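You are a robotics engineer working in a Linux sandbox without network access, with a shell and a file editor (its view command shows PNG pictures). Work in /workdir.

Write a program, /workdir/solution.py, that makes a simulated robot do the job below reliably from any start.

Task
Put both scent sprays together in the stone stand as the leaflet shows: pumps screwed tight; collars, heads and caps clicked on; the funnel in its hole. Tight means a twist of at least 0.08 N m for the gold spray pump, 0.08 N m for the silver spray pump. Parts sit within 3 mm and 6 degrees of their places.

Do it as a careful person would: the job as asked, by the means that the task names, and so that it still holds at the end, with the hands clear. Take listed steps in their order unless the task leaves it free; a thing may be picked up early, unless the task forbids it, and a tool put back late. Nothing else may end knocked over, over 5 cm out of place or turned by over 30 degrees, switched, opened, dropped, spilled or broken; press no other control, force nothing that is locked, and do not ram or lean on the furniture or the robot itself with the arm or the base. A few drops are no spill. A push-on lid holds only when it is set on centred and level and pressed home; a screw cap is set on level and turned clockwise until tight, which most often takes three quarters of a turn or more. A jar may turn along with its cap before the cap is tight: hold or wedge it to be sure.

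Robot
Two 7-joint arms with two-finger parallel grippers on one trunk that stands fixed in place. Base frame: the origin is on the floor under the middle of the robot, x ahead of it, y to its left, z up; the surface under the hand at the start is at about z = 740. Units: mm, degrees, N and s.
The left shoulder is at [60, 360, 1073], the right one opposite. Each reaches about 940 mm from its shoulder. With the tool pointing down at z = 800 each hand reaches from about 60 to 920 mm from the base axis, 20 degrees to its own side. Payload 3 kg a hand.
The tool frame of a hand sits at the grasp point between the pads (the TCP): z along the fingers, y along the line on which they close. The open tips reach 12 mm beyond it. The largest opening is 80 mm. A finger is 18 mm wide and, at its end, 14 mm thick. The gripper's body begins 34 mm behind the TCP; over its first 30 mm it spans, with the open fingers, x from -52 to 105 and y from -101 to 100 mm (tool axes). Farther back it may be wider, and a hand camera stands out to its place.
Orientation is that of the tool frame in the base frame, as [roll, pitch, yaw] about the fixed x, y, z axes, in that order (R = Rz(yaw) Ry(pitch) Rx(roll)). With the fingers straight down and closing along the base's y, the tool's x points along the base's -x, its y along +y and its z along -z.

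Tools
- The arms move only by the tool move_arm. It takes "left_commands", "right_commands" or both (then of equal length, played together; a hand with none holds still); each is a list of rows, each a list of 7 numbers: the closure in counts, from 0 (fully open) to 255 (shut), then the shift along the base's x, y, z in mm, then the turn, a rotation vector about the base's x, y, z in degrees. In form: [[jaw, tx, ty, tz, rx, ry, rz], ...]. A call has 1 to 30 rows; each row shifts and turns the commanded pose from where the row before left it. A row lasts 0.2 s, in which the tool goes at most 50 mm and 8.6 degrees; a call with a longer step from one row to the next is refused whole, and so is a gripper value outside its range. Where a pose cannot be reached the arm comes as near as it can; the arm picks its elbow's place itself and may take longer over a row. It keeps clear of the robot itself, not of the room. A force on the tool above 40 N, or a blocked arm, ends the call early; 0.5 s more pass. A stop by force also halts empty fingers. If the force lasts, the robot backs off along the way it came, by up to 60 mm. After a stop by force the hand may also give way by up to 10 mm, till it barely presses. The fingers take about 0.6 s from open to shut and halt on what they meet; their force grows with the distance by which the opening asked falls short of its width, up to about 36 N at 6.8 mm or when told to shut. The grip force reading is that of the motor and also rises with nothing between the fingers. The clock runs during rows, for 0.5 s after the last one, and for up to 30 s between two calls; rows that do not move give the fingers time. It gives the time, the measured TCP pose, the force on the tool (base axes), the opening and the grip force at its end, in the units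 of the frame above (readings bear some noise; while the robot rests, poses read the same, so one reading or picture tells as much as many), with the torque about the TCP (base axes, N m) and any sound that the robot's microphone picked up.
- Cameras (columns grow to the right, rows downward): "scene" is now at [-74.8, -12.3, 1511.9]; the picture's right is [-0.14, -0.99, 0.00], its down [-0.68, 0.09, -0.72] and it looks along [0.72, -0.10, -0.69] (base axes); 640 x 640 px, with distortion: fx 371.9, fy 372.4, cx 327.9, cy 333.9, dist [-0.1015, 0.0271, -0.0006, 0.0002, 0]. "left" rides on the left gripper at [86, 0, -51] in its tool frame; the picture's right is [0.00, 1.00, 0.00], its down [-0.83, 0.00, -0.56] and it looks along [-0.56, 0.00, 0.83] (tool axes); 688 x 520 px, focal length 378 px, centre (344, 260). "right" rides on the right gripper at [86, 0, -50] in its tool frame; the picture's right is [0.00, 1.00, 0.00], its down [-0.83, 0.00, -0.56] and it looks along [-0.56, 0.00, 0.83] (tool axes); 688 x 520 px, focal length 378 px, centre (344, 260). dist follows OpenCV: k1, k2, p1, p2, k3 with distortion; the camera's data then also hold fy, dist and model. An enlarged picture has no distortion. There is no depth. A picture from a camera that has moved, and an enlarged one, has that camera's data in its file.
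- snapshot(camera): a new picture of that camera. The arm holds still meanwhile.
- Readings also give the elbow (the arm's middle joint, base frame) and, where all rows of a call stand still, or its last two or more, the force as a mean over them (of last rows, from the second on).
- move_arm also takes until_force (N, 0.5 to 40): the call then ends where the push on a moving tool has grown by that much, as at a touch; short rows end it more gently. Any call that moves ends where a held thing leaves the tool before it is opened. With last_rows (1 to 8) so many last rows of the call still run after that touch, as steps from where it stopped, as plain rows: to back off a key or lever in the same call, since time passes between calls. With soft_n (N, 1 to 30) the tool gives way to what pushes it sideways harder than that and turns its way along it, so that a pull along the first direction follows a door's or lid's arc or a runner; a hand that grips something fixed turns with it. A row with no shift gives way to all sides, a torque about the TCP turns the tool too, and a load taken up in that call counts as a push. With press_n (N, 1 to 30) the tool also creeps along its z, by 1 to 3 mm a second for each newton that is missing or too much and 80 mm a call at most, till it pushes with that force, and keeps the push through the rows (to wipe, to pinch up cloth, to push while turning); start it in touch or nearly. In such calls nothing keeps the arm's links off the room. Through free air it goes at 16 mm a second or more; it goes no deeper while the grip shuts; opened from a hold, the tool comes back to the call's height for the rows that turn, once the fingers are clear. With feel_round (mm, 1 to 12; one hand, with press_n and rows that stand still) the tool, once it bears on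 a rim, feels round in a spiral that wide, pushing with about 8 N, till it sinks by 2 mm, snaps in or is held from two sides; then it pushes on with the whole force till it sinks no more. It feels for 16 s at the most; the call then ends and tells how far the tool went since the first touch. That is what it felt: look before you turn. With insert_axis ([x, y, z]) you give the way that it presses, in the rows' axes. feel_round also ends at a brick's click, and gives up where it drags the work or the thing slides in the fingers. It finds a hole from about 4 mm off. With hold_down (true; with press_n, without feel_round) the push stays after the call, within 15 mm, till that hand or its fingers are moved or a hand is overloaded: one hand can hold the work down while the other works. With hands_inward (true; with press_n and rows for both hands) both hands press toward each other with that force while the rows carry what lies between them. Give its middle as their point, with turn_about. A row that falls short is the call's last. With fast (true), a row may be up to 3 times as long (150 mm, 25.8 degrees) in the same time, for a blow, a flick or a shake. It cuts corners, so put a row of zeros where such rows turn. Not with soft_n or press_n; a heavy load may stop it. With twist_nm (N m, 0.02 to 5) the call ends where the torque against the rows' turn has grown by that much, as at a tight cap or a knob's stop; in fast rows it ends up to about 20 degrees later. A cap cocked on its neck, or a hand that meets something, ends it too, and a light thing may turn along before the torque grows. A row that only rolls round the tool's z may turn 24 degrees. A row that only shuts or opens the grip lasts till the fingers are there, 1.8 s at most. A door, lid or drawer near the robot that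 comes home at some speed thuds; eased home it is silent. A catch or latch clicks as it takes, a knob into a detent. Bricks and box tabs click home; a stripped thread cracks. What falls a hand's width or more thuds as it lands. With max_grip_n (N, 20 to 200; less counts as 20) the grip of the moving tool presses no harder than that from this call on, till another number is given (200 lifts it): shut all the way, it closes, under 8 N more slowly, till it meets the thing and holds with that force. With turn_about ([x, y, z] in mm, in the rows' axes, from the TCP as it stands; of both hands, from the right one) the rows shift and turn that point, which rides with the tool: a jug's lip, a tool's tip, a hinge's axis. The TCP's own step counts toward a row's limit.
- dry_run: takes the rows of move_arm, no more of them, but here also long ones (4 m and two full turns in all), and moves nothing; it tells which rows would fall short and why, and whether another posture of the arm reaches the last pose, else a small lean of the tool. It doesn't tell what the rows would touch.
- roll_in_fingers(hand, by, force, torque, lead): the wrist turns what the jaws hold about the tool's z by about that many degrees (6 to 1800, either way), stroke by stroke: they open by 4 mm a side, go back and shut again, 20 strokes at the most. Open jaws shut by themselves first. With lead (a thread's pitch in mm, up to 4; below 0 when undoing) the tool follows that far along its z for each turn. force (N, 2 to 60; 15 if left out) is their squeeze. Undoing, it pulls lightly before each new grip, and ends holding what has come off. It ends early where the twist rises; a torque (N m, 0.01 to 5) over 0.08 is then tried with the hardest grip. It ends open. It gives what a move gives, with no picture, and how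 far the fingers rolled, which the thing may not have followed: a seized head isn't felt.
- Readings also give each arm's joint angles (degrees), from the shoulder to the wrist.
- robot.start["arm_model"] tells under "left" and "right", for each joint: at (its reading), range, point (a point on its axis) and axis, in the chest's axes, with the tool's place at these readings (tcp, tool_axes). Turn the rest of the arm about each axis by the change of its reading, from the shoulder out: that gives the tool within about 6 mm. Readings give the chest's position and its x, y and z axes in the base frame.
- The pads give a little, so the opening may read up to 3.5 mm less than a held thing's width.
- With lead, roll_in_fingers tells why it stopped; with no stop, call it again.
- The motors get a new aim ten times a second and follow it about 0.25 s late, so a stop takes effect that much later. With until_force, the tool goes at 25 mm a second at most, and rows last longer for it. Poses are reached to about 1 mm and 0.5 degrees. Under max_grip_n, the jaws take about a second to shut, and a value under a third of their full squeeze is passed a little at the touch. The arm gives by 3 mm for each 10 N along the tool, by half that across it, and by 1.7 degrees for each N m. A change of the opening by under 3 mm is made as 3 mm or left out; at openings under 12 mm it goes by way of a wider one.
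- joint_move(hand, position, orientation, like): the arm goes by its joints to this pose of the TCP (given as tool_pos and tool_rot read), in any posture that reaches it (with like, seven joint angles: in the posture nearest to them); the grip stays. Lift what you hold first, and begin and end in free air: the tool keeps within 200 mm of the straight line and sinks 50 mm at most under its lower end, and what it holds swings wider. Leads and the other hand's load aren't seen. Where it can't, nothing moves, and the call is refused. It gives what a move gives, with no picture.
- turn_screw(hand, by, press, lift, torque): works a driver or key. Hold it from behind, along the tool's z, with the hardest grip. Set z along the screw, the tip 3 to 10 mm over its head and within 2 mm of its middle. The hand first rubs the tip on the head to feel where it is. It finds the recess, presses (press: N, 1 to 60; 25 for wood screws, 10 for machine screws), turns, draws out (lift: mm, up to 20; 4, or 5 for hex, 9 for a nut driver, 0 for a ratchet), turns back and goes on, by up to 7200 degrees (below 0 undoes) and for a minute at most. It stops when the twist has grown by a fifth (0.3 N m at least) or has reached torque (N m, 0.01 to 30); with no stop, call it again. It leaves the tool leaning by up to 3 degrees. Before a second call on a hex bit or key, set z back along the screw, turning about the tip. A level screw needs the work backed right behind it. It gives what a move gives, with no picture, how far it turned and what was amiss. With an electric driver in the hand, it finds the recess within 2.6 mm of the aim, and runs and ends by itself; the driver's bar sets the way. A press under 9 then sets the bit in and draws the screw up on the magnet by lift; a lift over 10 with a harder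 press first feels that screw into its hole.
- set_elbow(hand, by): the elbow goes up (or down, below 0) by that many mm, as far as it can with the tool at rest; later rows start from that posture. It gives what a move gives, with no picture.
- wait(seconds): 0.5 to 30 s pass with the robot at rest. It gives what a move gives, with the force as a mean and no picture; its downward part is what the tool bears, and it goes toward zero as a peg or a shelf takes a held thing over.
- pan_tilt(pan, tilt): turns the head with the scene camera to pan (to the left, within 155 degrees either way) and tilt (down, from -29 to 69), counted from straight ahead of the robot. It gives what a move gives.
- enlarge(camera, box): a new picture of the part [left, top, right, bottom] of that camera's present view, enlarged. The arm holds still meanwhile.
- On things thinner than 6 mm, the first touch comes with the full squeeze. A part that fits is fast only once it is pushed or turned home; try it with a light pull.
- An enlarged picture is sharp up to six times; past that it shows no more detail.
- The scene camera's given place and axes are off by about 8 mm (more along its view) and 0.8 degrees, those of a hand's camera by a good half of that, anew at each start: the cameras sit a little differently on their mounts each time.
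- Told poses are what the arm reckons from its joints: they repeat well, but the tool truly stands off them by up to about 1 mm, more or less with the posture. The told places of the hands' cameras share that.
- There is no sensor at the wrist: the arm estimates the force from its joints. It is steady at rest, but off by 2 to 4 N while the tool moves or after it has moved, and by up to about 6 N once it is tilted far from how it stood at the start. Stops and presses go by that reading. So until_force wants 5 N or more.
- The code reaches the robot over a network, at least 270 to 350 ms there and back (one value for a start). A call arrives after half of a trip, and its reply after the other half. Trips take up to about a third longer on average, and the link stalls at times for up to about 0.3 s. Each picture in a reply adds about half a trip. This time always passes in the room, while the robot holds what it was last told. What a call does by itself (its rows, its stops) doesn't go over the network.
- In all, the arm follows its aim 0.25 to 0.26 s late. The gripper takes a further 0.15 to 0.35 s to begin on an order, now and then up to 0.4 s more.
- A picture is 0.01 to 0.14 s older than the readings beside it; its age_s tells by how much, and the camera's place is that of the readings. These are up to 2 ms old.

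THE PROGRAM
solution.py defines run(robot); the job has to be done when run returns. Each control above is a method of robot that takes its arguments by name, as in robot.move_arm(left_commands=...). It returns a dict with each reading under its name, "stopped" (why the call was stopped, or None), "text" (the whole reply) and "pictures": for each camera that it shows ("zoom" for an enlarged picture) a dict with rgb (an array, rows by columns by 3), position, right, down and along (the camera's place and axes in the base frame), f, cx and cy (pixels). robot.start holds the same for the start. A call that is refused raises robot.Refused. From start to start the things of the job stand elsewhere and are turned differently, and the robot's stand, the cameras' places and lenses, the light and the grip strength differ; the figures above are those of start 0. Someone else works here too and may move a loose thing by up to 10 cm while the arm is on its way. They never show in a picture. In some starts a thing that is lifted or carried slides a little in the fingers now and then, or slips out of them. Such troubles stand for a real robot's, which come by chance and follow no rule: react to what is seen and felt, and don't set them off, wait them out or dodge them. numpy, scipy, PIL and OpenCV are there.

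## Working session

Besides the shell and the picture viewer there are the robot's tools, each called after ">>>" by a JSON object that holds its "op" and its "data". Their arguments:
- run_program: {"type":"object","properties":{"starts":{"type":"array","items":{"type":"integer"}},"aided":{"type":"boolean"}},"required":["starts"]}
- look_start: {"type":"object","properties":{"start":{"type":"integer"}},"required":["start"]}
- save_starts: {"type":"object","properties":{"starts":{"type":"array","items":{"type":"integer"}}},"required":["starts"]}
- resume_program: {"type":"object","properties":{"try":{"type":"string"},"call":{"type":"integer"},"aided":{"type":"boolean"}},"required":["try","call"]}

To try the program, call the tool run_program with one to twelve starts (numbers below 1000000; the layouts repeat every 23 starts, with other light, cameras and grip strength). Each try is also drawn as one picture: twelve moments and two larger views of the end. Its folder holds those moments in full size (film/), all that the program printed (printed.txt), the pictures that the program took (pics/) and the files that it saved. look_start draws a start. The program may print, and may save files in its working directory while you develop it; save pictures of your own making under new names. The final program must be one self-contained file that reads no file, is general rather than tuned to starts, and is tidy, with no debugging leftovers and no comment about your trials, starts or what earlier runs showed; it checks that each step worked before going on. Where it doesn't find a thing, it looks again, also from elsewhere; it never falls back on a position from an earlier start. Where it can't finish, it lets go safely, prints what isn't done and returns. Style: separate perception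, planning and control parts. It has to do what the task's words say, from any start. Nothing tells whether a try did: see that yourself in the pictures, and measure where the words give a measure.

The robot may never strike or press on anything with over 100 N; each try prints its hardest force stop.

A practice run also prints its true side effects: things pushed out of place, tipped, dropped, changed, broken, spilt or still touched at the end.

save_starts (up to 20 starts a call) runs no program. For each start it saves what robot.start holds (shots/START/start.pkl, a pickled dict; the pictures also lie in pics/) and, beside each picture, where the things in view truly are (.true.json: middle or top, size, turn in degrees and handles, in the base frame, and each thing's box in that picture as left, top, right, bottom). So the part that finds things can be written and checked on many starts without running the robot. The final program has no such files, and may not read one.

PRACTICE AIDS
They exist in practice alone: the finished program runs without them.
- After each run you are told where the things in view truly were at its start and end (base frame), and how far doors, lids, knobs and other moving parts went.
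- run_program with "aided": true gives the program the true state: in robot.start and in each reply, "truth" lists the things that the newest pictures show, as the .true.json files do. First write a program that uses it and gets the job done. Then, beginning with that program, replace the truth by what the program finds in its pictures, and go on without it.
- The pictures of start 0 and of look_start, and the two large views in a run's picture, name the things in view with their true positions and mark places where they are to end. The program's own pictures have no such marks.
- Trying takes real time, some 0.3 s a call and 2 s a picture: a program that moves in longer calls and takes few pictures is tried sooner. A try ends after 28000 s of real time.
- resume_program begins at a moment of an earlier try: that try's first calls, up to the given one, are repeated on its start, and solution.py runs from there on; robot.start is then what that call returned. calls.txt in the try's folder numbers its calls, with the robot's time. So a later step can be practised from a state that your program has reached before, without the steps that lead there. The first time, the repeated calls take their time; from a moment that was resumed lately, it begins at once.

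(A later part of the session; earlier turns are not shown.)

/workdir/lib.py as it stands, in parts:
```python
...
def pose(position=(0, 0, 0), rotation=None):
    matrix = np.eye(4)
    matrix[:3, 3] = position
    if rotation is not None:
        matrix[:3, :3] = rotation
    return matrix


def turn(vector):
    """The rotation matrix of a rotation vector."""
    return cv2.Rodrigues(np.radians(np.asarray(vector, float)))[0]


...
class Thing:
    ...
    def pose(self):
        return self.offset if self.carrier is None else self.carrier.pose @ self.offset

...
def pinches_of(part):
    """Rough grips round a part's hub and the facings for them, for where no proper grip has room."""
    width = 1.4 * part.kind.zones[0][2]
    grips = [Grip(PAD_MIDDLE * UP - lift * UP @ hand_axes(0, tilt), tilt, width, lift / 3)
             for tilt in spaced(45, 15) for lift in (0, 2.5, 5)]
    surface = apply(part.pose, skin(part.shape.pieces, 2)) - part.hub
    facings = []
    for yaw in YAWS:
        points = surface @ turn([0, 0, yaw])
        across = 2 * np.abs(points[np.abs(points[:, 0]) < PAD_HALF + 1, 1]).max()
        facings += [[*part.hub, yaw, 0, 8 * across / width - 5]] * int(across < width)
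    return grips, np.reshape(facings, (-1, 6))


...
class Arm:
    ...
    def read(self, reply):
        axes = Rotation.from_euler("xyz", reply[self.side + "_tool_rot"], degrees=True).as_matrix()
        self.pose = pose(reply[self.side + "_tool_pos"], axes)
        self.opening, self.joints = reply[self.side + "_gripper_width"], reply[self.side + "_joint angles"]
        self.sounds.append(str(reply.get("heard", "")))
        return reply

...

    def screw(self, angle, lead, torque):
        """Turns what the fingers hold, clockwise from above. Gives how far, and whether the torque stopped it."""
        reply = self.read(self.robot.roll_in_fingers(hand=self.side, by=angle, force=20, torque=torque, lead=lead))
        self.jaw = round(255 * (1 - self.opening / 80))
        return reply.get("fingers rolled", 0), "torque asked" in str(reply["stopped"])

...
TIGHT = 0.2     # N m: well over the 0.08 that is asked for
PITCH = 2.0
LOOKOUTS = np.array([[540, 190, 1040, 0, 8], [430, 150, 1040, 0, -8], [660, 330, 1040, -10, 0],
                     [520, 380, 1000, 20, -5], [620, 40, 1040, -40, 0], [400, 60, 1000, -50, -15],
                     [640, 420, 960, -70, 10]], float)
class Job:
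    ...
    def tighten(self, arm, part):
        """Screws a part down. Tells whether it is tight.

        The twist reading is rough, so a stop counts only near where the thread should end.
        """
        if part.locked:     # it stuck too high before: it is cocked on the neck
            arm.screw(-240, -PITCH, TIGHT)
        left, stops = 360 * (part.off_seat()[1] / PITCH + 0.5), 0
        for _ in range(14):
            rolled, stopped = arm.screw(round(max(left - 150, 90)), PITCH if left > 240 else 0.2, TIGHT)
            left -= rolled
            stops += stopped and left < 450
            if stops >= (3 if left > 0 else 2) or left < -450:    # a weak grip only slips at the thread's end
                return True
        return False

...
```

```bash
cd /workdir && for d in runs/031_* runs/032_*; do echo == $d; grep -n "roll \|^MM" $d/log.txt | sed -E 's/ q\[[^]]*\]//; s/-> .*w3[0-9.]+//' | cut -c1-160 | head -34; done; sed -n 250,282p runs/038_start51/log.txt | grep -v "roll" | cut -c1-200
```

```text
== runs/031_start26
150:  [259] roll l  {'by': 1015, 'force': 20, 'torque': 0.2, 'lead': 2.0}  STOP the twist at the wrist rose to the torque asked for {'fingers rolled': 894.0, 's
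151:   roll yaws [(-141.0, [761.0, 834.0]), (21.0, [740.0, 761.0])] 
152:  [276] roll l  {'by': 121, 'force': 20, 'torque': 0.2, 'lead': 2.0}   {'fingers rolled': 121.0, 'strokes': 2}
153:   roll yaws [(-142.0, [761.0, 834.0]), (21.0, [740.0, 761.0])] 
154:  [293] roll l  {'by': 90, 'force': 20, 'torque': 0.2, 'lead': 0.2}   {'fingers rolled': 90.0, 'strokes': 2}
155:   roll yaws [(-142.0, [761.0, 834.0]), (21.0, [740.0, 761.0])] 
156:  [314] roll l  {'by': 90, 'force': 20, 'torque': 0.2, 'lead': 0.2}  STOP the twist at the wrist rose to the torque asked for {'fingers rolled': 38.0, 'stro
157:   roll yaws [(-138.0, [761.0, 834.0]), (21.0, [740.0, 761.0])] 
158:  [330] roll l  {'by': 90, 'force': 20, 'torque': 0.2, 'lead': 0.2}   {'fingers rolled': 90.0, 'strokes': 2}
159:   roll yaws [(-142.0, [761.0, 834.0]), (21.0, [740.0, 761.0])] 
201:  [393] roll l  {'by': 151, 'force': 20, 'torque': 0.2, 'lead': 2.0}   {'fingers rolled': 151.0, 'strokes': 4}
202:   roll yaws [(-142.0, [761.0, 834.0]), (21.0, [740.0, 761.0])] 
203:  [409] roll l  {'by': 90, 'force': 20, 'torque': 0.2, 'lead': 0.2}   {'fingers rolled': 90.0, 'strokes': 2}
204:   roll yaws [(-142.0, [761.0, 834.0]), (21.0, [740.0, 761.0])] 
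205:  [424] roll l  {'by': 90, 'force': 20, 'torque': 0.2, 'lead': 0.2}   {'fingers rolled': 90.0, 'strokes': 2}
206:   roll yaws [(-142.0, [761.0, 834.0]), (21.0, [740.0, 761.0])] 
207:  [448] roll l  {'by': 90, 'force': 20, 'torque': 0.2, 'lead': 0.2}   {'fingers rolled': 90.0, 'strokes': 2}
208:   roll yaws [(-142.0, [761.0, 834.0]), (21.0, [740.0, 761.0])] 
209:  [462] roll l  {'by': 90, 'force': 20, 'torque': 0.2, 'lead': 0.2}   {'fingers rolled': 90.0, 'strokes': 2}
210:   roll yaws [(-142.0, [761.0, 834.0]), (21.0, [740.0, 761.0])] 
211:  [485] roll l  {'by': 90, 'force': 20, 'torque': 0.2, 'lead': 0.2}   {'fingers rolled': 90.0, 'strokes': 2}
212:   roll yaws [(-142.0, [761.0, 834.0]), (21.0, [740.0, 761.0])] 
213:  [501] roll l  {'by': 90, 'force': 20, 'torque': 0.2, 'lead': 0.2}   {'fingers rolled': 90.0, 'strokes': 2}
214:   roll yaws [(-142.0, [761.0, 834.0]), (21.0, [740.0, 761.0])] 
215:  [526] roll l  {'by': 90, 'force': 20, 'torque': 0.2, 'lead': 0.2}  STOP the twist at the wrist rose to the torque asked for {'fingers rolled': 72.0, 'stro
216:   roll yaws [(-138.0, [761.0, 834.0]), (21.0, [740.0, 761.0])] 
258:  [592] roll r  {'by': 197, 'force': 20, 'torque': 0.2, 'lead': 2.0}   {'fingers rolled': 197.0, 'strokes': 4}
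259:   roll yaws [(-142.0, [761.0, 834.0]), (21.0, [740.0, 761.0])] 
260:  [609] roll r  {'by': 90, 'force': 20, 'torque': 0.2, 'lead': 0.2}   {'fingers rolled': 90.0, 'strokes': 2}
261:   roll yaws [(-141.0, [761.0, 834.0]), (21.0, [740.0, 761.0])] 
262:  [627] roll r  {'by': 90, 'force': 20, 'torque': 0.2, 'lead': 0.2}   {'fingers rolled': 90.0, 'strokes': 2}
263:   roll yaws [(-141.0, [761.0, 834.0]), (21.0, [740.0, 761.0])] 
264:  [655] roll r  {'by': 90, 'force': 20, 'torque': 0.2, 'lead': 0.2}   {'fingers rolled': 90.0, 'strokes': 3}
265:   roll yaws [(-142.0, [761.0, 834.0]), (21.0, [740.0, 761.0])] 
== runs/031_start40
179:  [291] roll l  {'by': 948, 'force': 20, 'torque': 0.2, 'lead': 2.0}  STOP the twist at the wrist rose to the torque asked for {'fingers rolled': 936.0, 'st
180:   roll yaws [(44.0, [761.0, 834.0]), (4.0, [740.0, 761.0])] 
181:  [307] roll l  {'by': 90, 'force': 20, 'torque': 0.2, 'lead': 0.2}  STOP the twist at the wrist rose to the torque asked for {'fingers rolled': 49.0, 'stro
182:   roll yaws [(46.0, [761.0, 834.0]), (4.0, [740.0, 761.0])] 
183:  [325] roll l  {'by': 90, 'force': 20, 'torque': 0.2, 'lead': 0.2}   {'fingers rolled': 90.0, 'strokes': 3}
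184:   roll yaws [(42.0, [761.0, 834.0]), (4.0, [740.0, 761.0])] 
185:  [341] roll l  {'by': 90, 'force': 20, 'torque': 0.2, 'lead': 0.2}  STOP the twist at the wrist rose to the torque asked for {'fingers rolled': 53.0, 'stro
186:   roll yaws [(45.0, [761.0, 834.0]), (4.0, [740.0, 761.0])] 
225:  [392] roll l  {'by': 90, 'force': 20, 'torque': 0.2, 'lead': 0.2}  STOP the twist at the wrist rose to the torque asked for {'fingers rolled': 78.0, 'stro
226:   roll yaws [(42.0, [761.0, 834.0]), (4.0, [740.0, 761.0])] 
227:  [401] roll l  {'by': 90, 'force': 20, 'torque': 0.2, 'lead': 0.2}   {'fingers rolled': 90.0, 'strokes': 2}
228:   roll yaws [(42.0, [761.0, 834.0]), (4.0, [740.0, 761.0])] 
229:  [424] roll l  {'by': 90, 'force': 20, 'torque': 0.2, 'lead': 0.2}   {'fingers rolled': 90.0, 'strokes': 2}
230:   roll yaws [(42.0, [761.0, 834.0]), (4.0, [740.0, 761.0])] 
231:  [439] roll l  {'by': 90, 'force': 20, 'torque': 0.2, 'lead': 0.2}   {'fingers rolled': 90.0, 'strokes': 2}
232:   roll yaws [(42.0, [761.0, 834.0]), (4.0, [740.0, 761.0])] 
233:  [462] roll l  {'by': 90, 'force': 20, 'torque': 0.2, 'lead': 0.2}   {'fingers rolled': 90.0, 'strokes': 2}
234:   roll yaws [(42.0, [761.0, 834.0]), (4.0, [740.0, 761.0])] 
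235:  [480] roll l  {'by': 90, 'force': 20, 'torque': 0.2, 'lead': 0.2}   {'fingers rolled': 90.0, 'strokes': 3}
236:   roll yaws [(42.0, [761.0, 834.0]), (4.0, [740.0, 761.0])] 
237:  [502] roll l  {'by': 90, 'force': 20, 'torque': 0.2, 'lead': 0.2}   {'fingers rolled': 90.0, 'strokes': 2}
238:   roll yaws [(42.0, [761.0, 834.0]), (4.0, [740.0, 761.0])] 
239:  [517] roll l  {'by': 90, 'force': 20, 'torque': 0.2, 'lead': 0.2}   {'fingers rolled': 90.0, 'strokes': 2}
240:   roll yaws [(42.0, [761.0, 834.0]), (4.0, [740.0, 761.0])] 
279:  [565] roll l  {'by': 151, 'force': 20, 'torque': 0.2, 'lead': 2.0}   {'fingers rolled': 151.0, 'strokes': 3}
280:   roll yaws [(42.0, [761.0, 834.0]), (4.0, [740.0, 761.0])] 
281:  [580] roll l  {'by': 90, 'force': 20, 'torque': 0.2, 'lead': 0.2}  STOP the twist at the wrist rose to the torque asked for {'fingers rolled': 45.0, 'stro
282:   roll yaws [(45.0, [761.0, 834.0]), (4.0, [740.0, 761.0])] 
283:  [603] roll l  {'by': 90, 'force': 20, 'torque': 0.2, 'lead': 0.2}   {'fingers rolled': 90.0, 'strokes': 2}
284:   roll yaws [(42.0, [761.0, 834.0]), (4.0, [740.0, 761.0])] 
285:  [618] roll l  {'by': 90, 'force': 20, 'torque': 0.2, 'lead': 0.2}   {'fingers rolled': 90.0, 'strokes': 2}
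286:   roll yaws [(42.0, [761.0, 834.0]), (4.0, [740.0, 761.0])] 
287:  [641] roll l  {'by': 90, 'force': 20, 'torque': 0.2, 'lead': 0.2}   {'fingers rolled': 90.0, 'strokes': 2}
288:   roll yaws [(42.0, [761.0, 834.0]), (4.0, [740.0, 761.0])] 
== runs/031_start48
158:  [290] roll r  {'by': 1059, 'force': 20, 'torque': 0.2, 'lead': 2.0}  STOP the twist at the wrist rose to the torque asked for {'fingers rolled': 932.0, 's
159:   roll yaws [(61.0, [761.0, 834.0]), (160.0, [740.0, 761.0])] 
160:  [306] roll r  {'by': 127, 'force': 20, 'torque': 0.2, 'lead': 2.0}  STOP the twist at the wrist rose to the torque asked for {'fingers rolled': 49.0, 'str
161:   roll yaws [(60.0, [761.0, 834.0]), (160.0, [740.0, 761.0])] 
162:  [321] roll r  {'by': 90, 'force': 20, 'torque': 0.2, 'lead': 0.2}  STOP the twist at the wrist rose to the torque asked for {'fingers rolled': 60.0, 'stro
163:   roll yaws [(60.0, [761.0, 834.0]), (160.0, [740.0, 761.0])] 
202:  [360] roll r  {'by': 90, 'force': 20, 'torque': 0.2, 'lead': 0.2}  STOP the twist at the wrist rose to the torque asked for {'fingers rolled': 40.0, 'stro
203:   roll yaws [(60.0, [761.0, 834.0]), (160.0, [740.0, 761.0])] 
204:  [376] roll r  {'by': 90, 'force': 20, 'torque': 0.2, 'lead': 0.2}  STOP the twist at the wrist rose to the torque asked for {'fingers rolled': 49.0, 'stro
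205:   roll yaws [(62.0, [761.0, 834.0]), (160.0, [740.0, 761.0])] 
206:  [391] roll r  {'by': 90, 'force': 20, 'torque': 0.2, 'lead': 0.2}  STOP the twist at the wrist rose to the torque asked for {'fingers rolled': 34.0, 'stro
207:   roll yaws [(59.0, [761.0, 834.0]), (160.0, [740.0, 761.0])] 
246:  [431] roll r  {'by': 148, 'force': 20, 'torque': 0.2, 'lead': 2.0}  STOP the twist at the wrist rose to the torque asked for {'fingers rolled': 30.0, 'str
247:   roll yaws [(60.0, [761.0, 834.0]), (160.0, [740.0, 761.0])] 
248:  [447] roll r  {'by': 118, 'force': 20, 'torque': 0.2, 'lead': 2.0}  STOP the twist at the wrist rose to the torque asked for {'fingers rolled': 49.0, 'str
249:   roll yaws [(62.0, [761.0, 834.0]), (160.0, [740.0, 761.0])] 
250:  [464] roll r  {'by': 90, 'force': 20, 'torque': 0.2, 'lead': 0.2}  STOP the twist at the wrist rose to the torque asked for {'fingers rolled': 49.0, 'stro
251:   roll yaws [(60.0, [761.0, 834.0]), (160.0, [740.0, 761.0])] 
290:  [500] roll r  {'by': 105, 'force': 20, 'torque': 0.2, 'lead': 2.0}  STOP the twist at the wrist rose to the torque asked for {'fingers rolled': 31.0, 'str
291:   roll yaws [(61.0, [761.0, 834.0]), (160.0, [740.0, 761.0])] 
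292:  [516] roll r  {'by': 90, 'force': 20, 'torque': 0.2, 'lead': 0.2}  STOP the twist at the wrist rose to the torque asked for {'fingers rolled': 42.0, 'stro
293:   roll yaws [(59.0, [761.0, 834.0]), (160.0, [740.0, 761.0])] 
294:  [531] roll r  {'by': 90, 'force': 20, 'torque': 0.2, 'lead': 0.2}  STOP the twist at the wrist rose to the torque asked for {'fingers rolled': 34.0, 'stro
295:   roll yaws [(59.0, [761.0, 834.0]), (160.0, [740.0, 761.0])] 
336:  [579] roll l  {'by': 151, 'force': 20, 'torque': 0.2, 'lead': 2.0}  STOP the twist at the wrist rose to the torque asked for {'fingers rolled': 39.0, 'str
337:   roll yaws [(60.0, [761.0, 834.0]), (160.0, [740.0, 761.0])] 
338:  [594] roll l  {'by': 112, 'force': 20, 'torque': 0.2, 'lead': 2.0}  STOP the twist at the wrist rose to the torque asked for {'fingers rolled': 49.0, 'str
339:   roll yaws [(61.0, [761.0, 834.0]), (160.0, [740.0, 761.0])] 
340:  [611] roll l  {'by': 90, 'force': 20, 'torque': 0.2, 'lead': 0.2}  STOP the twist at the wrist rose to the torque asked for {'fingers rolled': 55.0, 'stro
341:   roll yaws [(61.0, [761.0, 834.0]), (160.0, [740.0, 761.0])] 
382:  [659] roll l  {'by': 90, 'force': 20, 'torque': 0.2, 'lead': 0.2}  STOP the twist at the wrist rose to the torque asked for {'fingers rolled': 12.0, 'stro
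383:   roll yaws [(61.0, [761.0, 834.0]), (160.0, [740.0, 761.0])] 
384:  [672] roll l  {'by': 90, 'force': 20, 'torque': 0.2, 'lead': 0.2}  STOP the twist at the wrist rose to the torque asked for {'fingers rolled': 12.0, 'stro
385:   roll yaws [(61.0, [761.0, 834.0]), (160.0, [740.0, 761.0])] 
== runs/032_start26
171:  [295] roll l  {'by': 981, 'force': 20, 'torque': 0.2, 'lead': 2.0}  STOP the twist at the wrist rose to the torque asked for {'fingers rolled': 894.0, 'st
172:   roll yaws [(166.0, [761.0, 834.0]), (21.0, [740.0, 761.0])] 
173:  [311] roll l  {'by': 90, 'force': 20, 'torque': 0.2, 'lead': 0.2}  STOP the twist at the wrist rose to the torque asked for {'fingers rolled': 56.0, 'stro
174:   roll yaws [(165.0, [761.0, 834.0]), (21.0, [740.0, 761.0])] 
175:  [337] roll l  {'by': 90, 'force': 20, 'torque': 0.2, 'lead': 0.2}   {'fingers rolled': 90.0, 'strokes': 4}
176:   roll yaws [(162.0, [761.0, 834.0]), (21.0, [740.0, 761.0])] 
177:  [361] roll l  {'by': 90, 'force': 20, 'torque': 0.2, 'lead': 0.2}   {'fingers rolled': 90.0, 'strokes': 3}
178:   roll yaws [(162.0, [761.0, 834.0]), (21.0, [740.0, 761.0])] 
179:  [388] roll l  {'by': 90, 'force': 20, 'torque': 0.2, 'lead': 0.2}   {'fingers rolled': 90.0, 'strokes': 3}
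180:   roll yaws [(162.0, [761.0, 834.0]), (21.0, [740.0, 761.0])] 
183:MM 0 Mz 0.19 grip 35.7 hand -75.5 pump 162.0 flacon 29.0
185:MM -3 Mz 0.37 grip 35.9 hand -78.1 pump 162.0 flacon 29.0
187:MM -3 Mz 0.31 grip 36.7 hand -81.0 pump 162.0 flacon 29.0
189:MM -3 Mz 0.29 grip 36.0 hand -84.1 pump 162.0 flacon 29.0
191:MM -3 Mz 0.25 grip 36.2 hand -87.2 pump 162.0 flacon 29.0
193:MM -3 Mz 0.14 grip 35.6 hand -90.3 pump 162.0 flacon 29.0
195:MM 3 Mz 0.19 grip 35.9 hand -87.5 pump 165.0 flacon 32.0
197:MM 3 Mz -0.12 grip 36.1 hand -84.7 pump 167.0 flacon 34.0
199:MM 3 Mz -0.13 grip 36.0 hand -81.9 pump 170.0 flacon 34.0
201:MM 3 Mz -0.15 grip 36.4 hand -78.9 pump 173.0 flacon 34.0
203:MM 3 Mz -0.13 grip 35.9 hand -75.6 pump 176.0 flacon 34.0
205:MM 3 Mz -0.11 grip 35.9 hand -72.8 pump 179.0 flacon 34.0
207:MM 3 Mz -0.07 grip 36.5 hand -69.4 pump -177.0 flacon 34.0
209:MM 3 Mz 0.09 grip 36.0 hand -66.7 pump -175.0 flacon 34.0
211:MM 3 Mz 0.02 grip 36.7 hand -63.6 pump -172.0 flacon 34.0
213:MM 3 Mz 0.01 grip 35.9 hand -60.4 pump -168.0 flacon 34.0
215:MM 3 Mz 0.04 grip 36.3 hand -57.7 pump -166.0 flacon 34.0
217:MM 3 Mz 0.17 grip 35.6 hand -54.4 pump -162.0 flacon 34.0
219:MM 3 Mz 0.13 grip 35.8 hand -51.6 pump -159.0 flacon 34.0
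221:MM 3 Mz 0.15 grip 36.2 hand -48.4 pump -156.0 flacon 34.0
== runs/032_start40
153:  [271] roll l  {'by': 956, 'force': 20, 'torque': 0.2, 'lead': 2.0}   {'fingers rolled': 956.0, 'strokes': 7}
154:   roll yaws [(43.0, [761.0, 834.0]), (4.0, [740.0, 761.0])] 
155:  [288] roll l  {'by': 90, 'force': 20, 'torque': 0.2, 'lead': 0.2}   {'fingers rolled': 90.0, 'strokes': 3}
156:   roll yaws [(43.0, [761.0, 834.0]), (4.0, [740.0, 761.0])] 
157:  [317] roll l  {'by': 90, 'force': 20, 'torque': 0.2, 'lead': 0.2}   {'fingers rolled': 90.0, 'strokes': 3}
158:   roll yaws [(43.0, [761.0, 834.0]), (4.0, [740.0, 761.0])] 
159:  [342] roll l  {'by': 90, 'force': 20, 'torque': 0.2, 'lead': 0.2}   {'fingers rolled': 90.0, 'strokes': 2}
160:   roll yaws [(43.0, [761.0, 834.0]), (4.0, [740.0, 761.0])] 
161:  [357] roll l  {'by': 90, 'force': 20, 'torque': 0.2, 'lead': 0.2}   {'fingers rolled': 90.0, 'strokes': 2}
162:   roll yaws [(43.0, [761.0, 834.0]), (4.0, [740.0, 761.0])] 
163:  [380] roll l  {'by': 90, 'force': 20, 'torque': 0.2, 'lead': 0.2}  STOP the twist at the wrist rose to the torque asked for {'fingers rolled': 66.0, 'stro
164:   roll yaws [(45.0, [761.0, 834.0]), (4.0, [740.0, 761.0])] 
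165:  [397] roll l  {'by': 90, 'force': 20, 'torque': 0.2, 'lead': 0.2}  STOP the twist at the wrist rose to the torque asked for {'fingers rolled': 55.0, 'stro
166:   roll yaws [(45.0, [761.0, 834.0]), (4.0, [740.0, 761.0])] 
169:MM 0 Mz -0.07 grip 36.3 hand -4.8 pump 45.0 flacon 176.0
171:MM -3 Mz 0.06 grip 35.8 hand -7.3 pump 43.0 flacon 173.0
173:MM -3 Mz 0.21 grip 36.0 hand -10.0 pump 42.0 flacon 173.0
175:MM -3 Mz 0.23 grip 36.2 hand -13.4 pump 42.0 flacon 173.0
177:MM -3 Mz 0.21 grip 36.1 hand -16.2 pump 42.0 flacon 173.0
179:MM -3 Mz 0.12 grip 35.2 hand -19.0 pump 42.0 flacon 173.0
181:MM 3 Mz 0.08 grip 35.7 hand -16.7 pump 45.0 flacon 175.0
183:MM 3 Mz 0.01 grip 36.3 hand -13.9 pump 47.0 flacon 178.0
185:MM 3 Mz -0.02 grip 36.0 hand -11.1 pump 50.0 flacon 178.0
187:MM 3 Mz -0.02 grip 35.7 hand -7.8 pump 53.0 flacon 178.0
189:MM 3 Mz 0.04 grip 35.8 hand -4.7 pump 57.0 flacon 178.0
191:MM 3 Mz 0.05 grip 36.1 hand -1.8 pump 60.0 flacon 178.0
193:MM 3 Mz 0.0 grip 35.8 hand 1.2 pump 62.0 flacon 178.0
195:MM 3 Mz -0.02 grip 36.4 hand 4.1 pump 65.0 flacon 178.0
197:MM 3 Mz 0.08 grip 35.5 hand 7.3 pump 69.0 flacon 178.0
199:MM 3 Mz 0.08 grip 36.1 hand 10.5 pump 72.0 flacon 178.0
201:MM 3 Mz 0.04 grip 36.0 hand 13.1 pump 74.0 flacon 178.0
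203:MM 3 Mz 0.05 grip 36.1 hand 16.4 pump 78.0 flacon 178.0
205:MM 3 Mz 0.03 grip 36.3 hand 19.5 pump 81.0 flacon 178.0
207:MM 3 Mz 0.02 grip 35.8 hand 22.3 pump 84.0 flacon 178.0
 seat v68 s0.78 [0.67 0.7  0.7  0.78] True goal [ 485.21 -105.05  760.35] miss [0.25 0.07 4.8 ] lean 0.4 
 seated silver pump v68 s0.60 True [0.24 5.18 0.09]  
  [436] move r 1x j140 [0, 0, 0, 0, 0, 0]  -> [485.0, -105.0, 883.3] F[-1.2, -1.0, -1.4] w36.4 q[9, 10, 21, 138, -7, 33, -39]  
  [438] move r 2x j140 [-0.0, 0.0, -22.8, 0.2, -0.1, -0.2]  -> [484.3, -105.4, 860.8] F[-1.4, -0.5, -1.5] w36.4 q[10, 13, 20, 138, -10, 29, -37]  
  [440] move r 8x j140 [0.7, 0.4, -30.3, 0.3, 0.2, -0.2] {'until_force': 7} -> [486.1, -103.9, 830.5] F[-1.2, -0.1, -1.6] w36.4 q[11, 18, 18, 138, -12, 26, -35]  
  [441] move r 1x j140 [-0.6, -0.5, 0.0, -0.3, -0.1, 0.2] {'until_force': 7} -> [486.0, -104.9, 830.4] F[-1.2, -0.8, -0.8] w36.4 q[11, 18, 18, 138, -13, 26, -34]  
  [443] move r 1x j255 [0, 0, 0, 0, 0, 0]  -> [485.4, -105.1, 830.4] F[-0.5, -0.3, -0.8] w19.7 q[12, 18, 18, 138, -14, 25, -34]  
 taken o[-0.22  0.31 64.87] 
== tighten right silver pump
  [636] move r 1x j121 [0, 0, 0, 0, 0, 0]  -> [485.3, -104.6, 826.0] F[-0.9, 0.0, -1.2] w42.0 q[60, 20, -27, 137, 21, 26, 96]  
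  [638] move r 4x j121 [0.0, 0.0, 28.1, 0.0, 0.0, 0.0]  -> [485.0, -104.7, 853.6] F[-0.7, -1.1, -0.8] w42.0 q[63, 16, -30, 138, 16, 29, 99]  
  [640] move r 1x j255 [0, 0, 0, 0, 0, 0]  -> [485.1, -104.6, 853.5] F[-0.7, -1.0, -0.7] w0.0 q[63, 16, -30, 138, 16, 29, 99]  
  [642] move r 1x j121 [0, 0, 0, 0, 0, 0]  -> [485.1, -104.6, 853.5] F[-0.3, -1.3, -0.8] w42.1 q[63, 16, -30, 138, 16, 29, 99]  
== inspect right silver pump
 seat v69 s0.73 [0.67 0.66 0.65 0.73] True goal [ 485.52 -105.17  760.3 ] miss [0.46 0.19 0.69] lean 0.5 
 seated silver pump v69 s0.55 True [0.16 0.45 0.12]  
== approach gold collar 
```

```bash
cd /workdir && cat ed.py && python3 - <<'E'
import re
def sub(f,a,b):
    s=open(f).read(); assert s.count(a)==1,(f,a,s.count(a)); open(f,'w').write(s.replace(a,b))
sub('src/40_arm.py','''    def screw(self, angle, lead, torque):
        """Turns what the fingers hold, clockwise from above. Gives how far, and whether the torque stopped it."""
        reply = self.read(self.robot.roll_in_fingers(hand=self.side, by=angle, force=20, torque=torque, lead=lead))
''','''    def screw(self, angle, lead, grip, torque):
        """Turns what the fingers hold, clockwise from above. Gives how far, and whether the torque stopped it."""
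        reply = self.read(self.robot.roll_in_fingers(hand=self.side, by=angle, force=grip, torque=torque, lead=lead))
''')
sub('src/50_job.py','''            arm.screw(-240, -PITCH, TIGHT)
''','''            arm.screw(-240, -PITCH, FIRM_GRIP, TIGHT)
''')
sub('src/50_job.py','''            rolled, stopped = arm.screw(round(max(left - 150, 90)), PITCH if left > 240 else 0.2, TIGHT)
''','''            rolled, stopped = arm.screw(round(max(left - 150, 90)), PITCH if left > 240 else 0.2,
                                        LIGHT_GRIP if left > 450 else FIRM_GRIP, TIGHT)
''')
sub('src/50_job.py','''PITCH = 2.0
''','''PITCH = 2.0
LIGHT_GRIP, FIRM_GRIP = 20, 60
''')
sub('src/30_plan.py','''        facings += [[*part.hub, yaw, 0, 8 * across / width - 5]] * int(across < width)
''','''        endwise = (part.pose[:3, 2] @ turn([0, 0, yaw]))[1] ** 2    # a finger would slip into an open end
        facings += [[*part.hub, yaw, 0, 8 * across / width + 12 * endwise - 5]] * int(across < width)
''')
E
python3 build.py trace.py && python3 -c "import ast;ast.parse(open('solution.py').read())" && awk 'length>120' lib.py | wc -l
```

```text
def sub(f,old,new,count=1):
    p='/workdir/'+(f if '/' in f else 'src/'+f); s=open(p).read()
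    assert old in s,('missing',f,old[:60]); open(p,'w').write(s.replace(old,new) if count==0 else s.replace(old,new,count))
def between(f,a,b,new):
    p='/workdir/'+(f if '/' in f else 'src/'+f); s=open(p).read()
    i=s.index(a); j=s.index(b,i+1) if b else len(s); open(p,'w').write(s[:i]+new+s[j:])
0
```

>>> {"op": "run_program", "data": {"starts": [26,40,51,64,65,66,67,68,69,70,71,72]}}

```text
start 26: the program ran to its end; ended at 897 s after 501 calls; force stops 0; side effects: none; picture: runs/039_start26/film.png
truly, at the start (base frame, mm): stone stand middle [520.0, 100.0, 753.0], turned 32.0 degrees; pink flacon middle [591.0, 332.0, 777.0], turned 6.0 degrees; blue flacon middle [730.0, 351.0, 777.0], turned 168.0 degrees; little funnel middle [735.0, -225.0, 800.0], turned -90.0 degrees; gold spray pump middle [597.0, -111.0, 751.0], turned 27.0 degrees; gold collar middle [687.0, 69.0, 747.0], turned -34.0 degrees; gold spray head middle [758.0, 134.0, 748.0], turned -117.0 degrees; red flacon cap middle [666.0, -214.0, 758.0], turned 51.0 degrees; silver spray pump middle [456.0, -86.0, 751.0], turned 21.0 degrees; silver collar middle [494.0, 307.0, 747.0], turned -7.0 degrees; silver spray head middle [737.0, 8.0, 748.0], turned -38.0 degrees; blue flacon cap middle [671.0, -313.0, 758.0], turned 61.0 degrees
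truly, at the end (base frame, mm): stone stand middle [520.0, 100.0, 753.0], turned 31.0 degrees; pink flacon middle [476.0, 73.0, 785.0], turned 31.0 degrees; blue flacon middle [536.0, 109.0, 785.0], turned 31.0 degrees; little funnel middle [580.0, 137.0, 768.0], turned 150.0 degrees; gold spray pump middle [476.0, 73.0, 798.0], turned -128.0 degrees; gold collar middle [476.0, 73.0, 818.0], turned -67.0 degrees; gold spray head middle [476.0, 73.0, 835.0], turned -132.0 degrees; red flacon cap middle [476.0, 73.0, 833.0], turned -13.0 degrees; silver spray pump middle [536.0, 109.0, 798.0], turned -105.0 degrees; silver collar middle [536.0, 109.0, 818.0], turned -33.0 degrees; silver spray head middle [536.0, 109.0, 835.0], turned -83.0 degrees; blue flacon cap middle [536.0, 109.0, 833.0], turned 90.0 degrees
Both sprays are put together.

start 40: the program ran to its end; ended at 854 s after 483 calls; force stops 0; side effects: none; picture: runs/039_start40/film.png
truly, at the start (base frame, mm): stone stand middle [730.0, 135.0, 753.0], turned 86.0 degrees; pink flacon middle [707.0, 368.0, 777.0], turned 179.0 degrees; blue flacon middle [784.0, 279.0, 777.0], turned -27.0 degrees; little funnel middle [785.0, -175.0, 800.0], turned -90.0 degrees; gold spray pump middle [546.0, 87.0, 751.0], turned -163.0 degrees; gold collar middle [605.0, 443.0, 747.0], turned 155.0 degrees; gold spray head middle [593.0, 304.0, 748.0], turned -117.0 degrees; red flacon cap middle [585.0, -144.0, 758.0], turned -165.0 degrees; silver spray pump middle [627.0, -214.0, 751.0], turned 4.0 degrees; silver collar middle [852.0, 305.0, 747.0], turned -165.0 degrees; silver spray head middle [829.0, 207.0, 748.0], turned 176.0 degrees; blue flacon cap middle [648.0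, -32.0, 758.0], turned -22.0 degrees
truly, at the end (base frame, mm): stone stand middle [730.0, 135.0, 753.0], turned 86.0 degrees; pink flacon middle [727.0, 83.0, 785.0], turned 176.0 degrees; blue flacon middle [733.0, 153.0, 785.0], turned -94.0 degrees; little funnel middle [736.0, 205.0, 768.0], turned -135.0 degrees; red flacon cap middle [727.0, 83.0, 833.0], turned -151.0 degrees; silver collar middle [733.0, 153.0, 818.0], turned 150.0 degrees; blue flacon cap middle [733.0, 153.0, 833.0], turned -7.0 degrees
Both sprays are put together.

start 51: the program ran to its end; ended at 973 s after 548 calls; force stops 0; side effects: none; picture: runs/039_start51/film.png
truly, at the start (base frame, mm): stone stand middle [484.0, -87.0, 753.0], turned -90.0 degrees; pink flacon middle [618.0, 23.0, 777.0], turned -126.0 degrees; blue flacon middle [530.0, 248.0, 777.0], turned 102.0 degrees; little funnel middle [735.0, -325.0, 800.0], turned -90.0 degrees; gold spray pump middle [618.0, 172.0, 751.0], turned -151.0 degrees; gold collar middle [714.0, 406.0, 747.0], turned 67.0 degrees; gold spray head middle [673.0, 80.0, 748.0], turned -29.0 degrees; red flacon cap middle [598.0, -99.0, 758.0], turned -99.0 degrees; silver spray pump middle [664.0, -242.0, 751.0], turned 44.0 degrees; silver collar middle [659.0, 288.0, 747.0], turned -77.0 degrees; silver spray head middle [581.0, 103.0, 748.0], turned -49.0 degrees; blue flacon cap middle [530.0, -331.0, 758.0], turned 149.0 degrees; scent spray leaflet middle [950.0, 5.0, 873.0], turned -88.0 degrees
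truly, at the end (base frame, mm): stone stand middle [485.0, -87.0, 753.0], turned -90.0 degrees; pink flacon middle [486.0, -35.0, 785.0], turned -90.0 degrees; blue flacon middle [485.0, -105.0, 785.0], turned 90.0 degrees; little funnel middle [484.0, -157.0, 768.0], turned 105.0 degrees; gold spray pump middle [486.0, -35.0, 798.0], turned -139.0 degrees; gold collar middle [486.0, -35.0, 818.0], turned 17.0 degrees; gold spray head middle [486.0, -35.0, 835.0], turned -44.0 degrees; red flacon cap middle [486.0, -35.0, 833.0], turned -144.0 degrees; silver collar middle [485.0, -105.0, 818.0], turned -124.0 degrees; blue flacon cap middle [485.0, -105.0, 833.0], turned 165.0 degrees
silver pump: it slipped out of the fingers
Both sprays are put together.

start 64: the program ran to its end; ended at 924 s after 517 calls; force stops 0; side effects: none; picture: runs/039_start64/film.png
truly, at the start (base frame, mm): stone stand middle [670.0, 48.0, 753.0], turned 93.0 degrees; pink flacon middle [810.0, 129.0, 777.0], turned 169.0 degrees; blue flacon middle [794.0, 217.0, 777.0], turned 44.0 degrees; little funnel middle [785.0, -275.0, 800.0], turned -90.0 degrees; gold spray pump middle [651.0, -148.0, 751.0], turned -59.0 degrees; gold collar middle [631.0, 198.0, 747.0], turned -176.0 degrees; gold spray head middle [643.0, -269.0, 748.0], turned -46.0 degrees; red flacon cap middle [582.0, -3.0, 758.0], turned 125.0 degrees; silver spray pump middle [892.0, -191.0, 751.0], turned 178.0 degrees; silver collar middle [572.0, 249.0, 747.0], turned -97.0 degrees; silver spray head middle [695.0, 239.0, 748.0], turned 139.0 degrees; blue flacon cap middle [824.0, -84.0, 758.0], turned -48.0 degrees; scent spray leaflet middle [1003.0, 80.0, 873.0],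 turned -92.0 degrees
truly, at the end (base frame, mm): stone stand middle [671.0, 48.0, 753.0], turned 93.0 degrees; pink flacon middle [674.0, -4.0, 785.0], turned 93.0 degrees; blue flacon middle [670.0, 66.0, 785.0], turned 3.0 degrees; little funnel middle [667.0, 118.0, 768.0], turned -102.0 degrees; gold spray pump middle [674.0, -4.0, 798.0], turned 105.0 degrees; gold collar middle [674.0, -4.0, 818.0], turned 168.0 degrees; gold spray head middle [674.0, -4.0, 835.0], turned -30.0 degrees; red flacon cap middle [674.0, -4.0, 833.0], turned 63.0 degrees; silver spray pump middle [670.0, 66.0, 798.0], turned -75.0 degrees; silver collar middle [670.0, 66.0, 818.0], turned -112.0 degrees; silver spray head middle [670.0, 66.0, 835.0], turned 123.0 degrees; blue flacon cap middle [670.0, 66.0, 833.0], turned -17.0 degrees
silver pump: the silver pump isn't where it was
Both sprays are put together.

start 65: the program ran to its end; ended at 898 s after 495 calls; force stops 0; side effects: none; picture: runs/039_start65/film.png
truly, at the start (base frame, mm): stone stand middle [511.0, 151.0, 753.0], turned 170.0 degrees; pink flacon middle [696.0, -67.0, 777.0], turned 145.0 degrees; blue flacon middle [770.0, 100.0, 777.0], turned 70.0 degrees; little funnel middle [735.0, -275.0, 800.0], turned -90.0 degrees; gold spray pump middle [497.0, -117.0, 751.0], turned -2.0 degrees; gold collar middle [508.0, -46.0, 747.0], turned -4.0 degrees; gold spray head middle [546.0, -252.0, 748.0], turned -82.0 degrees; red flacon cap middle [663.0, 3.0, 758.0], turned -66.0 degrees; silver spray pump middle [641.0, -255.0, 751.0], turned 169.0 degrees; silver collar middle [826.0, 368.0, 747.0], turned 95.0 degrees; silver spray head middle [598.0, 321.0, 748.0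], turned 94.0 degrees; blue flacon cap middle [617.0, -67.0, 758.0], turned 106.0 degrees
truly, at the end (base frame, mm): stone stand middle [511.0, 151.0, 753.0], turned 170.0 degrees; pink flacon middle [563.0, 142.0, 785.0], turned 170.0 degrees; blue flacon middle [494.0, 153.0, 785.0], turned 171.0 degrees; little funnel middle [442.0, 163.0, 768.0], turned -61.0 degrees; gold collar middle [563.0, 142.0, 818.0], turned -20.0 degrees; red flacon cap middle [563.0, 142.0, 833.0], turned -66.0 degrees; silver spray pump middle [494.0, 153.0, 798.0], turned 0.0 degrees; silver collar middle [494.0, 153.0, 818.0], turned 18.0 degrees; silver spray head middle [494.0, 153.0, 835.0], turned 64.0 degrees; blue flacon cap middle [494.0, 153.0, 833.0], turned 106.0 degrees
Both sprays are put together.

start 66: the program ran to its end; ended at 996 s after 551 calls; force stops 0; side effects: none; picture: runs/039_start66/film.png
truly, at the start (base frame, mm): stone stand middle [611.0, -127.0, 753.0], turned 82.0 degrees; pink flacon middle [777.0, 184.0, 777.0], turned 147.0 degrees; blue flacon middle [866.0, 310.0, 777.0], turned -98.0 degrees; little funnel middle [735.0, -325.0, 800.0], turned -90.0 degrees; gold spray pump middle [783.0, 67.0, 751.0], turned 62.0 degrees; gold collar middle [685.0, 193.0, 747.0], turned -56.0 degrees; gold spray head middle [601.0, 194.0, 748.0], turned 137.0 degrees; red flacon cap middle [624.0, 32.0, 758.0], turned 4.0 degrees; silver spray pump middle [743.0, -3.0, 751.0], turned 5.0 degrees; silver collar middle [594.0, 333.0, 747.0], turned -157.0 degrees; silver spray head middle [720.0, -78.0, 748.0], turned -174.0 degrees; blue flacon cap middle [498.0, -109.0, 758.0], turned 171.0 degrees
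truly, at the end (base frame, mm): stone stand middle [611.0, -127.0, 753.0], turned 82.0 degrees; pink flacon middle [604.0, -178.0, 785.0], turned 83.0 degrees; blue flacon middle [614.0, -108.0, 785.0], turned 171.0 degrees; little funnel middle [621.0, -57.0, 768.0], turned -143.0 degrees; gold spray pump middle [604.0, -178.0, 798.0], turned 45.0 degrees; gold collar middle [604.0, -178.0, 818.0], turned -56.0 degrees; gold spray head middle [604.0, -178.0, 835.0], turned 167.0 degrees; red flacon cap middle [604.0, -178.0, 833.0], turned -11.0 degrees; silver spray pump middle [614.0, -108.0, 798.0], turned -60.0 degrees; silver collar middle [614.0, -108.0, 818.0], turned -144.0 degrees; silver spray head middle [614.0, -108.0, 835.0], turned -175.0 degrees; blue flacon cap middle [614.0, -108.0, 833.0], turned 111.0 degrees
gold pump: it isn't between the fingers
gold pump: the fingers met something on the way down
Both sprays are put together.

start 67: the program ran to its end; ended at 975 s after 533 calls; force stops 0; side effects: none; picture: runs/039_start67/film.png
truly, at the start (base frame, mm): stone stand middle [527.0, 35.0, 753.0], turned -76.0 degrees; pink flacon middle [772.0, 336.0, 777.0], turned 175.0 degrees; blue flacon middle [846.0, 418.0, 777.0], turned 166.0 degrees; little funnel middle [735.0, -175.0, 800.0], turned -90.0 degrees; gold spray pump middle [686.0, 45.0, 751.0], turned -164.0 degrees; gold collar middle [623.0, 380.0, 747.0], turned -24.0 degrees; gold spray head middle [806.0, 185.0, 748.0], turned -38.0 degrees; red flacon cap middle [613.0, -130.0, 758.0], turned -94.0 degrees; silver spray pump middle [683.0, -44.0, 750.0], turned -133.0 degrees; silver collar middle [658.0, 450.0, 747.0], turned -151.0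 degrees; silver spray head middle [535.0, -89.0, 748.0], turned 6.0 degrees; blue flacon cap middle [690.0, -304.0, 758.0], turned -44.0 degrees
truly, at the end (base frame, mm): stone stand middle [527.0, 35.0, 753.0], turned -76.0 degrees; pink flacon middle [514.0, 86.0, 785.0], turned 104.0 degrees; blue flacon middle [531.0, 19.0, 785.0], turned -166.0 degrees; little funnel middle [544.0, -33.0, 768.0], turned -45.0 degrees; gold spray pump middle [514.0, 86.0, 798.0], turned 150.0 degrees; gold collar middle [514.0, 86.0, 818.0], turned -57.0 degrees; gold spray head middle [515.0, 86.0, 835.0], turned -129.0 degrees; red flacon cap middle [514.0, 86.0, 833.0], turned -48.0 degrees; silver spray pump middle [531.0, 19.0, 798.0], turned 135.0 degrees; silver collar middle [531.0, 19.0, 818.0], turned 163.0 degrees; blue flacon cap middle [531.0, 19.0, 833.0], turned 1.0 degrees
Both sprays are put together.

start 68: the program ran to its end; ended at 898 s after 526 calls; force stops 0; side effects: none; picture: runs/039_start68/film.png
truly, at the start (base frame, mm): stone stand middle [640.0, 153.0, 753.0], turned -167.0 degrees; pink flacon middle [801.0, 420.0, 777.0], turned -75.0 degrees; blue flacon middle [566.0, 267.0, 777.0], turned -103.0 degrees; little funnel middle [735.0, -225.0, 800.0], turned -90.0 degrees; gold spray pump middle [495.0, -120.0, 751.0], turned -125.0 degrees; gold collar middle [753.0, 259.0, 747.0], turned -76.0 degrees; gold spray head middle [712.0, 68.0, 748.0], turned -160.0 degrees; red flacon cap middle [801.0, -61.0, 758.0], turned 48.0 degrees; silver spray pump middle [641.0, 16.0, 751.0], turned -60.0 degrees; silver collar middle [636.0, -65.0, 747.0], turned 100.0 degrees; silver spray head middle [450.0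, -193.0, 748.0], turned 116.0 degrees; blue flacon cap middle [662.0, -197.0, 758.0], turned 45.0 degrees
truly, at the end (base frame, mm): stone stand middle [641.0, 153.0, 753.0], turned -167.0 degrees; pink flacon middle [692.0, 165.0, 785.0], turned -167.0 degrees; blue flacon middle [624.0, 149.0, 785.0], turned -77.0 degrees; little funnel middle [573.0, 138.0, 768.0], turned -61.0 degrees; gold spray pump middle [692.0, 165.0, 798.0], turned 60.0 degrees; gold collar middle [692.0, 165.0, 818.0], turned -78.0 degrees; gold spray head middle [692.0, 165.0, 835.0], turned -130.0 degrees; red flacon cap middle [692.0, 165.0, 833.0], turned 93.0 degrees; silver spray pump middle [624.0, 149.0, 798.0], turned 91.0 degrees; silver collar middle [624.0, 149.0, 818.0], turned 112.0 degrees; silver spray head middle [624.0, 149.0, 835.0], turned 161.0 degrees; blue flacon cap middle [624.0, 149.0, 833.0], turned 90.0 degrees
Both sprays are put together.

start 69: the program ran to its end; ended at 846 s after 481 calls; force stops 0; side effects: none; picture: runs/039_start69/film.png
truly, at the start (base frame, mm): stone stand middle [458.0, 128.0, 753.0], turned 124.0 degrees; pink flacon middle [565.0, -83.0, 777.0], turned -10.0 degrees; blue flacon middle [657.0, 56.0, 777.0], turned -151.0 degrees; little funnel middle [735.0, -325.0, 800.0], turned -90.0 degrees; gold spray pump middle [551.0, -291.0, 751.0], turned 81.0 degrees; gold collar middle [719.0, 211.0, 747.0], turned -94.0 degrees; gold spray head middle [766.0, -63.0, 748.0], turned -113.0 degrees; red flacon cap middle [667.0, -328.0, 758.0], turned 179.0 degrees; silver spray pump middle [474.0, -73.0, 751.0], turned 10.0 degrees; silver collar middle [804.0, 332.0, 747.0], turned -63.0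 degrees; silver spray head middle [745.0, 101.0, 748.0], turned 163.0 degrees; blue flacon cap middle [707.0, -142.0, 758.0], turned 92.0 degrees
truly, at the end (base frame, mm): stone stand middle [458.0, 128.0, 753.0], turned 124.0 degrees; pink flacon middle [487.0, 84.0, 785.0], turned 34.0 degrees; blue flacon middle [448.0, 142.0, 785.0], turned -146.0 degrees; little funnel middle [419.0, 186.0, 768.0], turned -29.0 degrees; gold collar middle [487.0, 84.0, 818.0], turned -111.0 degrees; gold spray head middle [487.0, 84.0, 835.0], turned -39.0 degrees; red flacon cap middle [487.0, 84.0, 833.0], turned -136.0 degrees; silver spray pump middle [448.0, 142.0, 798.0], turned -104.0 degrees; silver collar middle [448.0, 142.0, 818.0], turned -139.0 degrees; silver spray head middle [448.0, 142.0, 836.0], turned 132.0 degrees; blue flacon cap middle [448.0, 142.0, 833.0], turned 107.0 degrees
Both sprays are put together.

start 70: the program ran to its end; ended at 988 s after 540 calls; force stops 0; side effects: none; picture: runs/039_start70/film.png
truly, at the start (base frame, mm): stone stand middle [650.0, 65.0, 753.0], turned -95.0 degrees; pink flacon middle [618.0, 256.0, 777.0], turned 23.0 degrees; blue flacon middle [730.0, 230.0, 777.0], turned -123.0 degrees; little funnel middle [735.0, -225.0, 800.0], turned -90.0 degrees; gold spray pump middle [574.0, -85.0, 751.0], turned -47.0 degrees; gold collar middle [737.0, 333.0, 747.0], turned -24.0 degrees; gold spray head middle [572.0, -191.0, 748.0], turned 161.0 degrees; red flacon cap middle [483.0, 71.0, 758.0], turned 81.0 degrees; silver spray pump middle [749.0, -30.0, 751.0], turned 34.0 degrees; silver collar middle [743.0, 130.0, 747.0], turned 63.0 degrees; silver spray head middle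 [639.0, -223.0, 748.0], turned 168.0 degrees; blue flacon cap middle [741.0, 70.0, 758.0], turned 80.0 degrees; scent spray leaflet middle [933.0, 131.0, 873.0], turned -100.0 degrees
truly, at the end (base frame, mm): stone stand middle [650.0, 65.0, 753.0], turned -95.0 degrees; pink flacon middle [655.0, 116.0, 785.0], turned -5.0 degrees; blue flacon middle [650.0, 47.0, 785.0], turned 175.0 degrees; little funnel middle [644.0, -5.0, 768.0], turned -60.0 degrees; gold collar middle [655.0, 116.0, 818.0], turned -43.0 degrees; red flacon cap middle [655.0, 116.0, 833.0], turned 98.0 degrees; silver spray pump middle [650.0, 47.0, 798.0], turned 60.0 degrees; silver collar middle [650.0, 47.0, 818.0], turned 19.0 degrees; silver spray head middle [650.0, 47.0, 835.0], turned -147.0 degrees; blue flacon cap middle [650.0, 47.0, 833.0], turned 170.0 degrees
Both sprays are put together.

start 71: the program ran to its end; ended at 1146 s after 647 calls; force stops 0; side effects: none; picture: runs/039_start71/film.png
truly, at the start (base frame, mm): stone stand middle [420.0, 17.0, 753.0], turned 5.0 degrees; pink flacon middle [717.0, 235.0, 777.0], turned -49.0 degrees; blue flacon middle [691.0, 48.0, 777.0], turned -72.0 degrees; little funnel middle [735.0, -225.0, 800.0], turned -90.0 degrees; gold spray pump middle [554.0, -172.0, 751.0], turned 125.0 degrees; gold collar middle [567.0, 408.0, 747.0], turned 81.0 degrees; gold spray head middle [699.0, 133.0, 748.0], turned 65.0 degrees; red flacon cap middle [801.0, -89.0, 758.0], turned 164.0 degrees; silver spray pump middle [775.0, 19.0, 751.0], turned 160.0 degrees; silver collar middle [636.0, 472.0, 747.0], turned -125.0 degrees; silver spray head middle [686.0, 386.0, 748.0], turned -169.0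 degrees; blue flacon cap middle [649.0, -291.0, 758.0], turned -61.0 degrees; scent spray leaflet middle [944.0, 122.0, 873.0], turned -92.0 degrees
truly, at the end (base frame, mm): stone stand middle [419.0, 17.0, 753.0], turned 5.0 degrees; pink flacon middle [367.0, 13.0, 785.0], turned -84.0 degrees; blue flacon middle [438.0, 19.0, 785.0], turned -175.0 degrees; little funnel middle [489.0, 24.0, 768.0], turned -62.0 degrees; red flacon cap middle [367.0, 13.0, 833.0], turned -149.0 degrees; silver collar middle [438.0, 19.0, 818.0], turned 172.0 degrees; blue flacon cap middle [438.0, 19.0, 833.0], turned -15.0 degrees
silver pump: it isn't on its seat
funnel: it slipped out of the fingers
Both sprays are put together.

start 72: the program ran to its end; ended at 881 s after 484 calls; force stops 0; side effects: none; picture: runs/039_start72/film.png
truly, at the start (base frame, mm): stone stand middle [520.0, 100.0, 753.0], turned 31.0 degrees; pink flacon middle [591.0, 332.0, 777.0], turned 6.0 degrees; blue flacon middle [730.0, 351.0, 777.0], turned 168.0 degrees; little funnel middle [735.0, -225.0, 800.0], turned -90.0 degrees; gold spray pump middle [597.0, -111.0, 751.0], turned 27.0 degrees; gold collar middle [687.0, 69.0, 747.0], turned -34.0 degrees; gold spray head middle [758.0, 133.0, 748.0], turned -117.0 degrees; red flacon cap middle [666.0, -214.0, 758.0], turned 51.0 degrees; silver spray pump middle [456.0, -86.0, 751.0], turned 21.0 degrees; silver collar middle [494.0, 307.0, 747.0], turned -7.0 degrees; silver spray head middle [737.0, 7.0, 748.0], turned -38.0 degrees; blue flacon cap middle [670.0, -313.0, 758.0], turned 61.0 degrees
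truly, at the end (base frame, mm): stone stand middle [520.0, 100.0, 753.0], turned 31.0 degrees; pink flacon middle [476.0, 73.0, 785.0], turned 31.0 degrees; blue flacon middle [536.0, 109.0, 785.0], turned 31.0 degrees; little funnel middle [580.0, 137.0, 768.0], turned -150.0 degrees; gold spray pump middle [476.0, 73.0, 798.0], turned -125.0 degrees; gold collar middle [476.0, 73.0, 818.0], turned -32.0 degrees; gold spray head middle [477.0, 73.0, 835.0], turned -147.0 degrees; red flacon cap middle [476.0, 73.0, 833.0], turned -30.0 degrees; silver spray pump middle [536.0, 109.0, 798.0], turned -105.0 degrees; silver collar middle [536.0, 109.0, 818.0], turned -33.0 degrees; silver spray head middle [536.0, 109.0, 835.0], turned -77.0 degrees; blue flacon cap middle [536.0, 109.0, 833.0], turned 90.0 degrees
Both sprays are put together.
```

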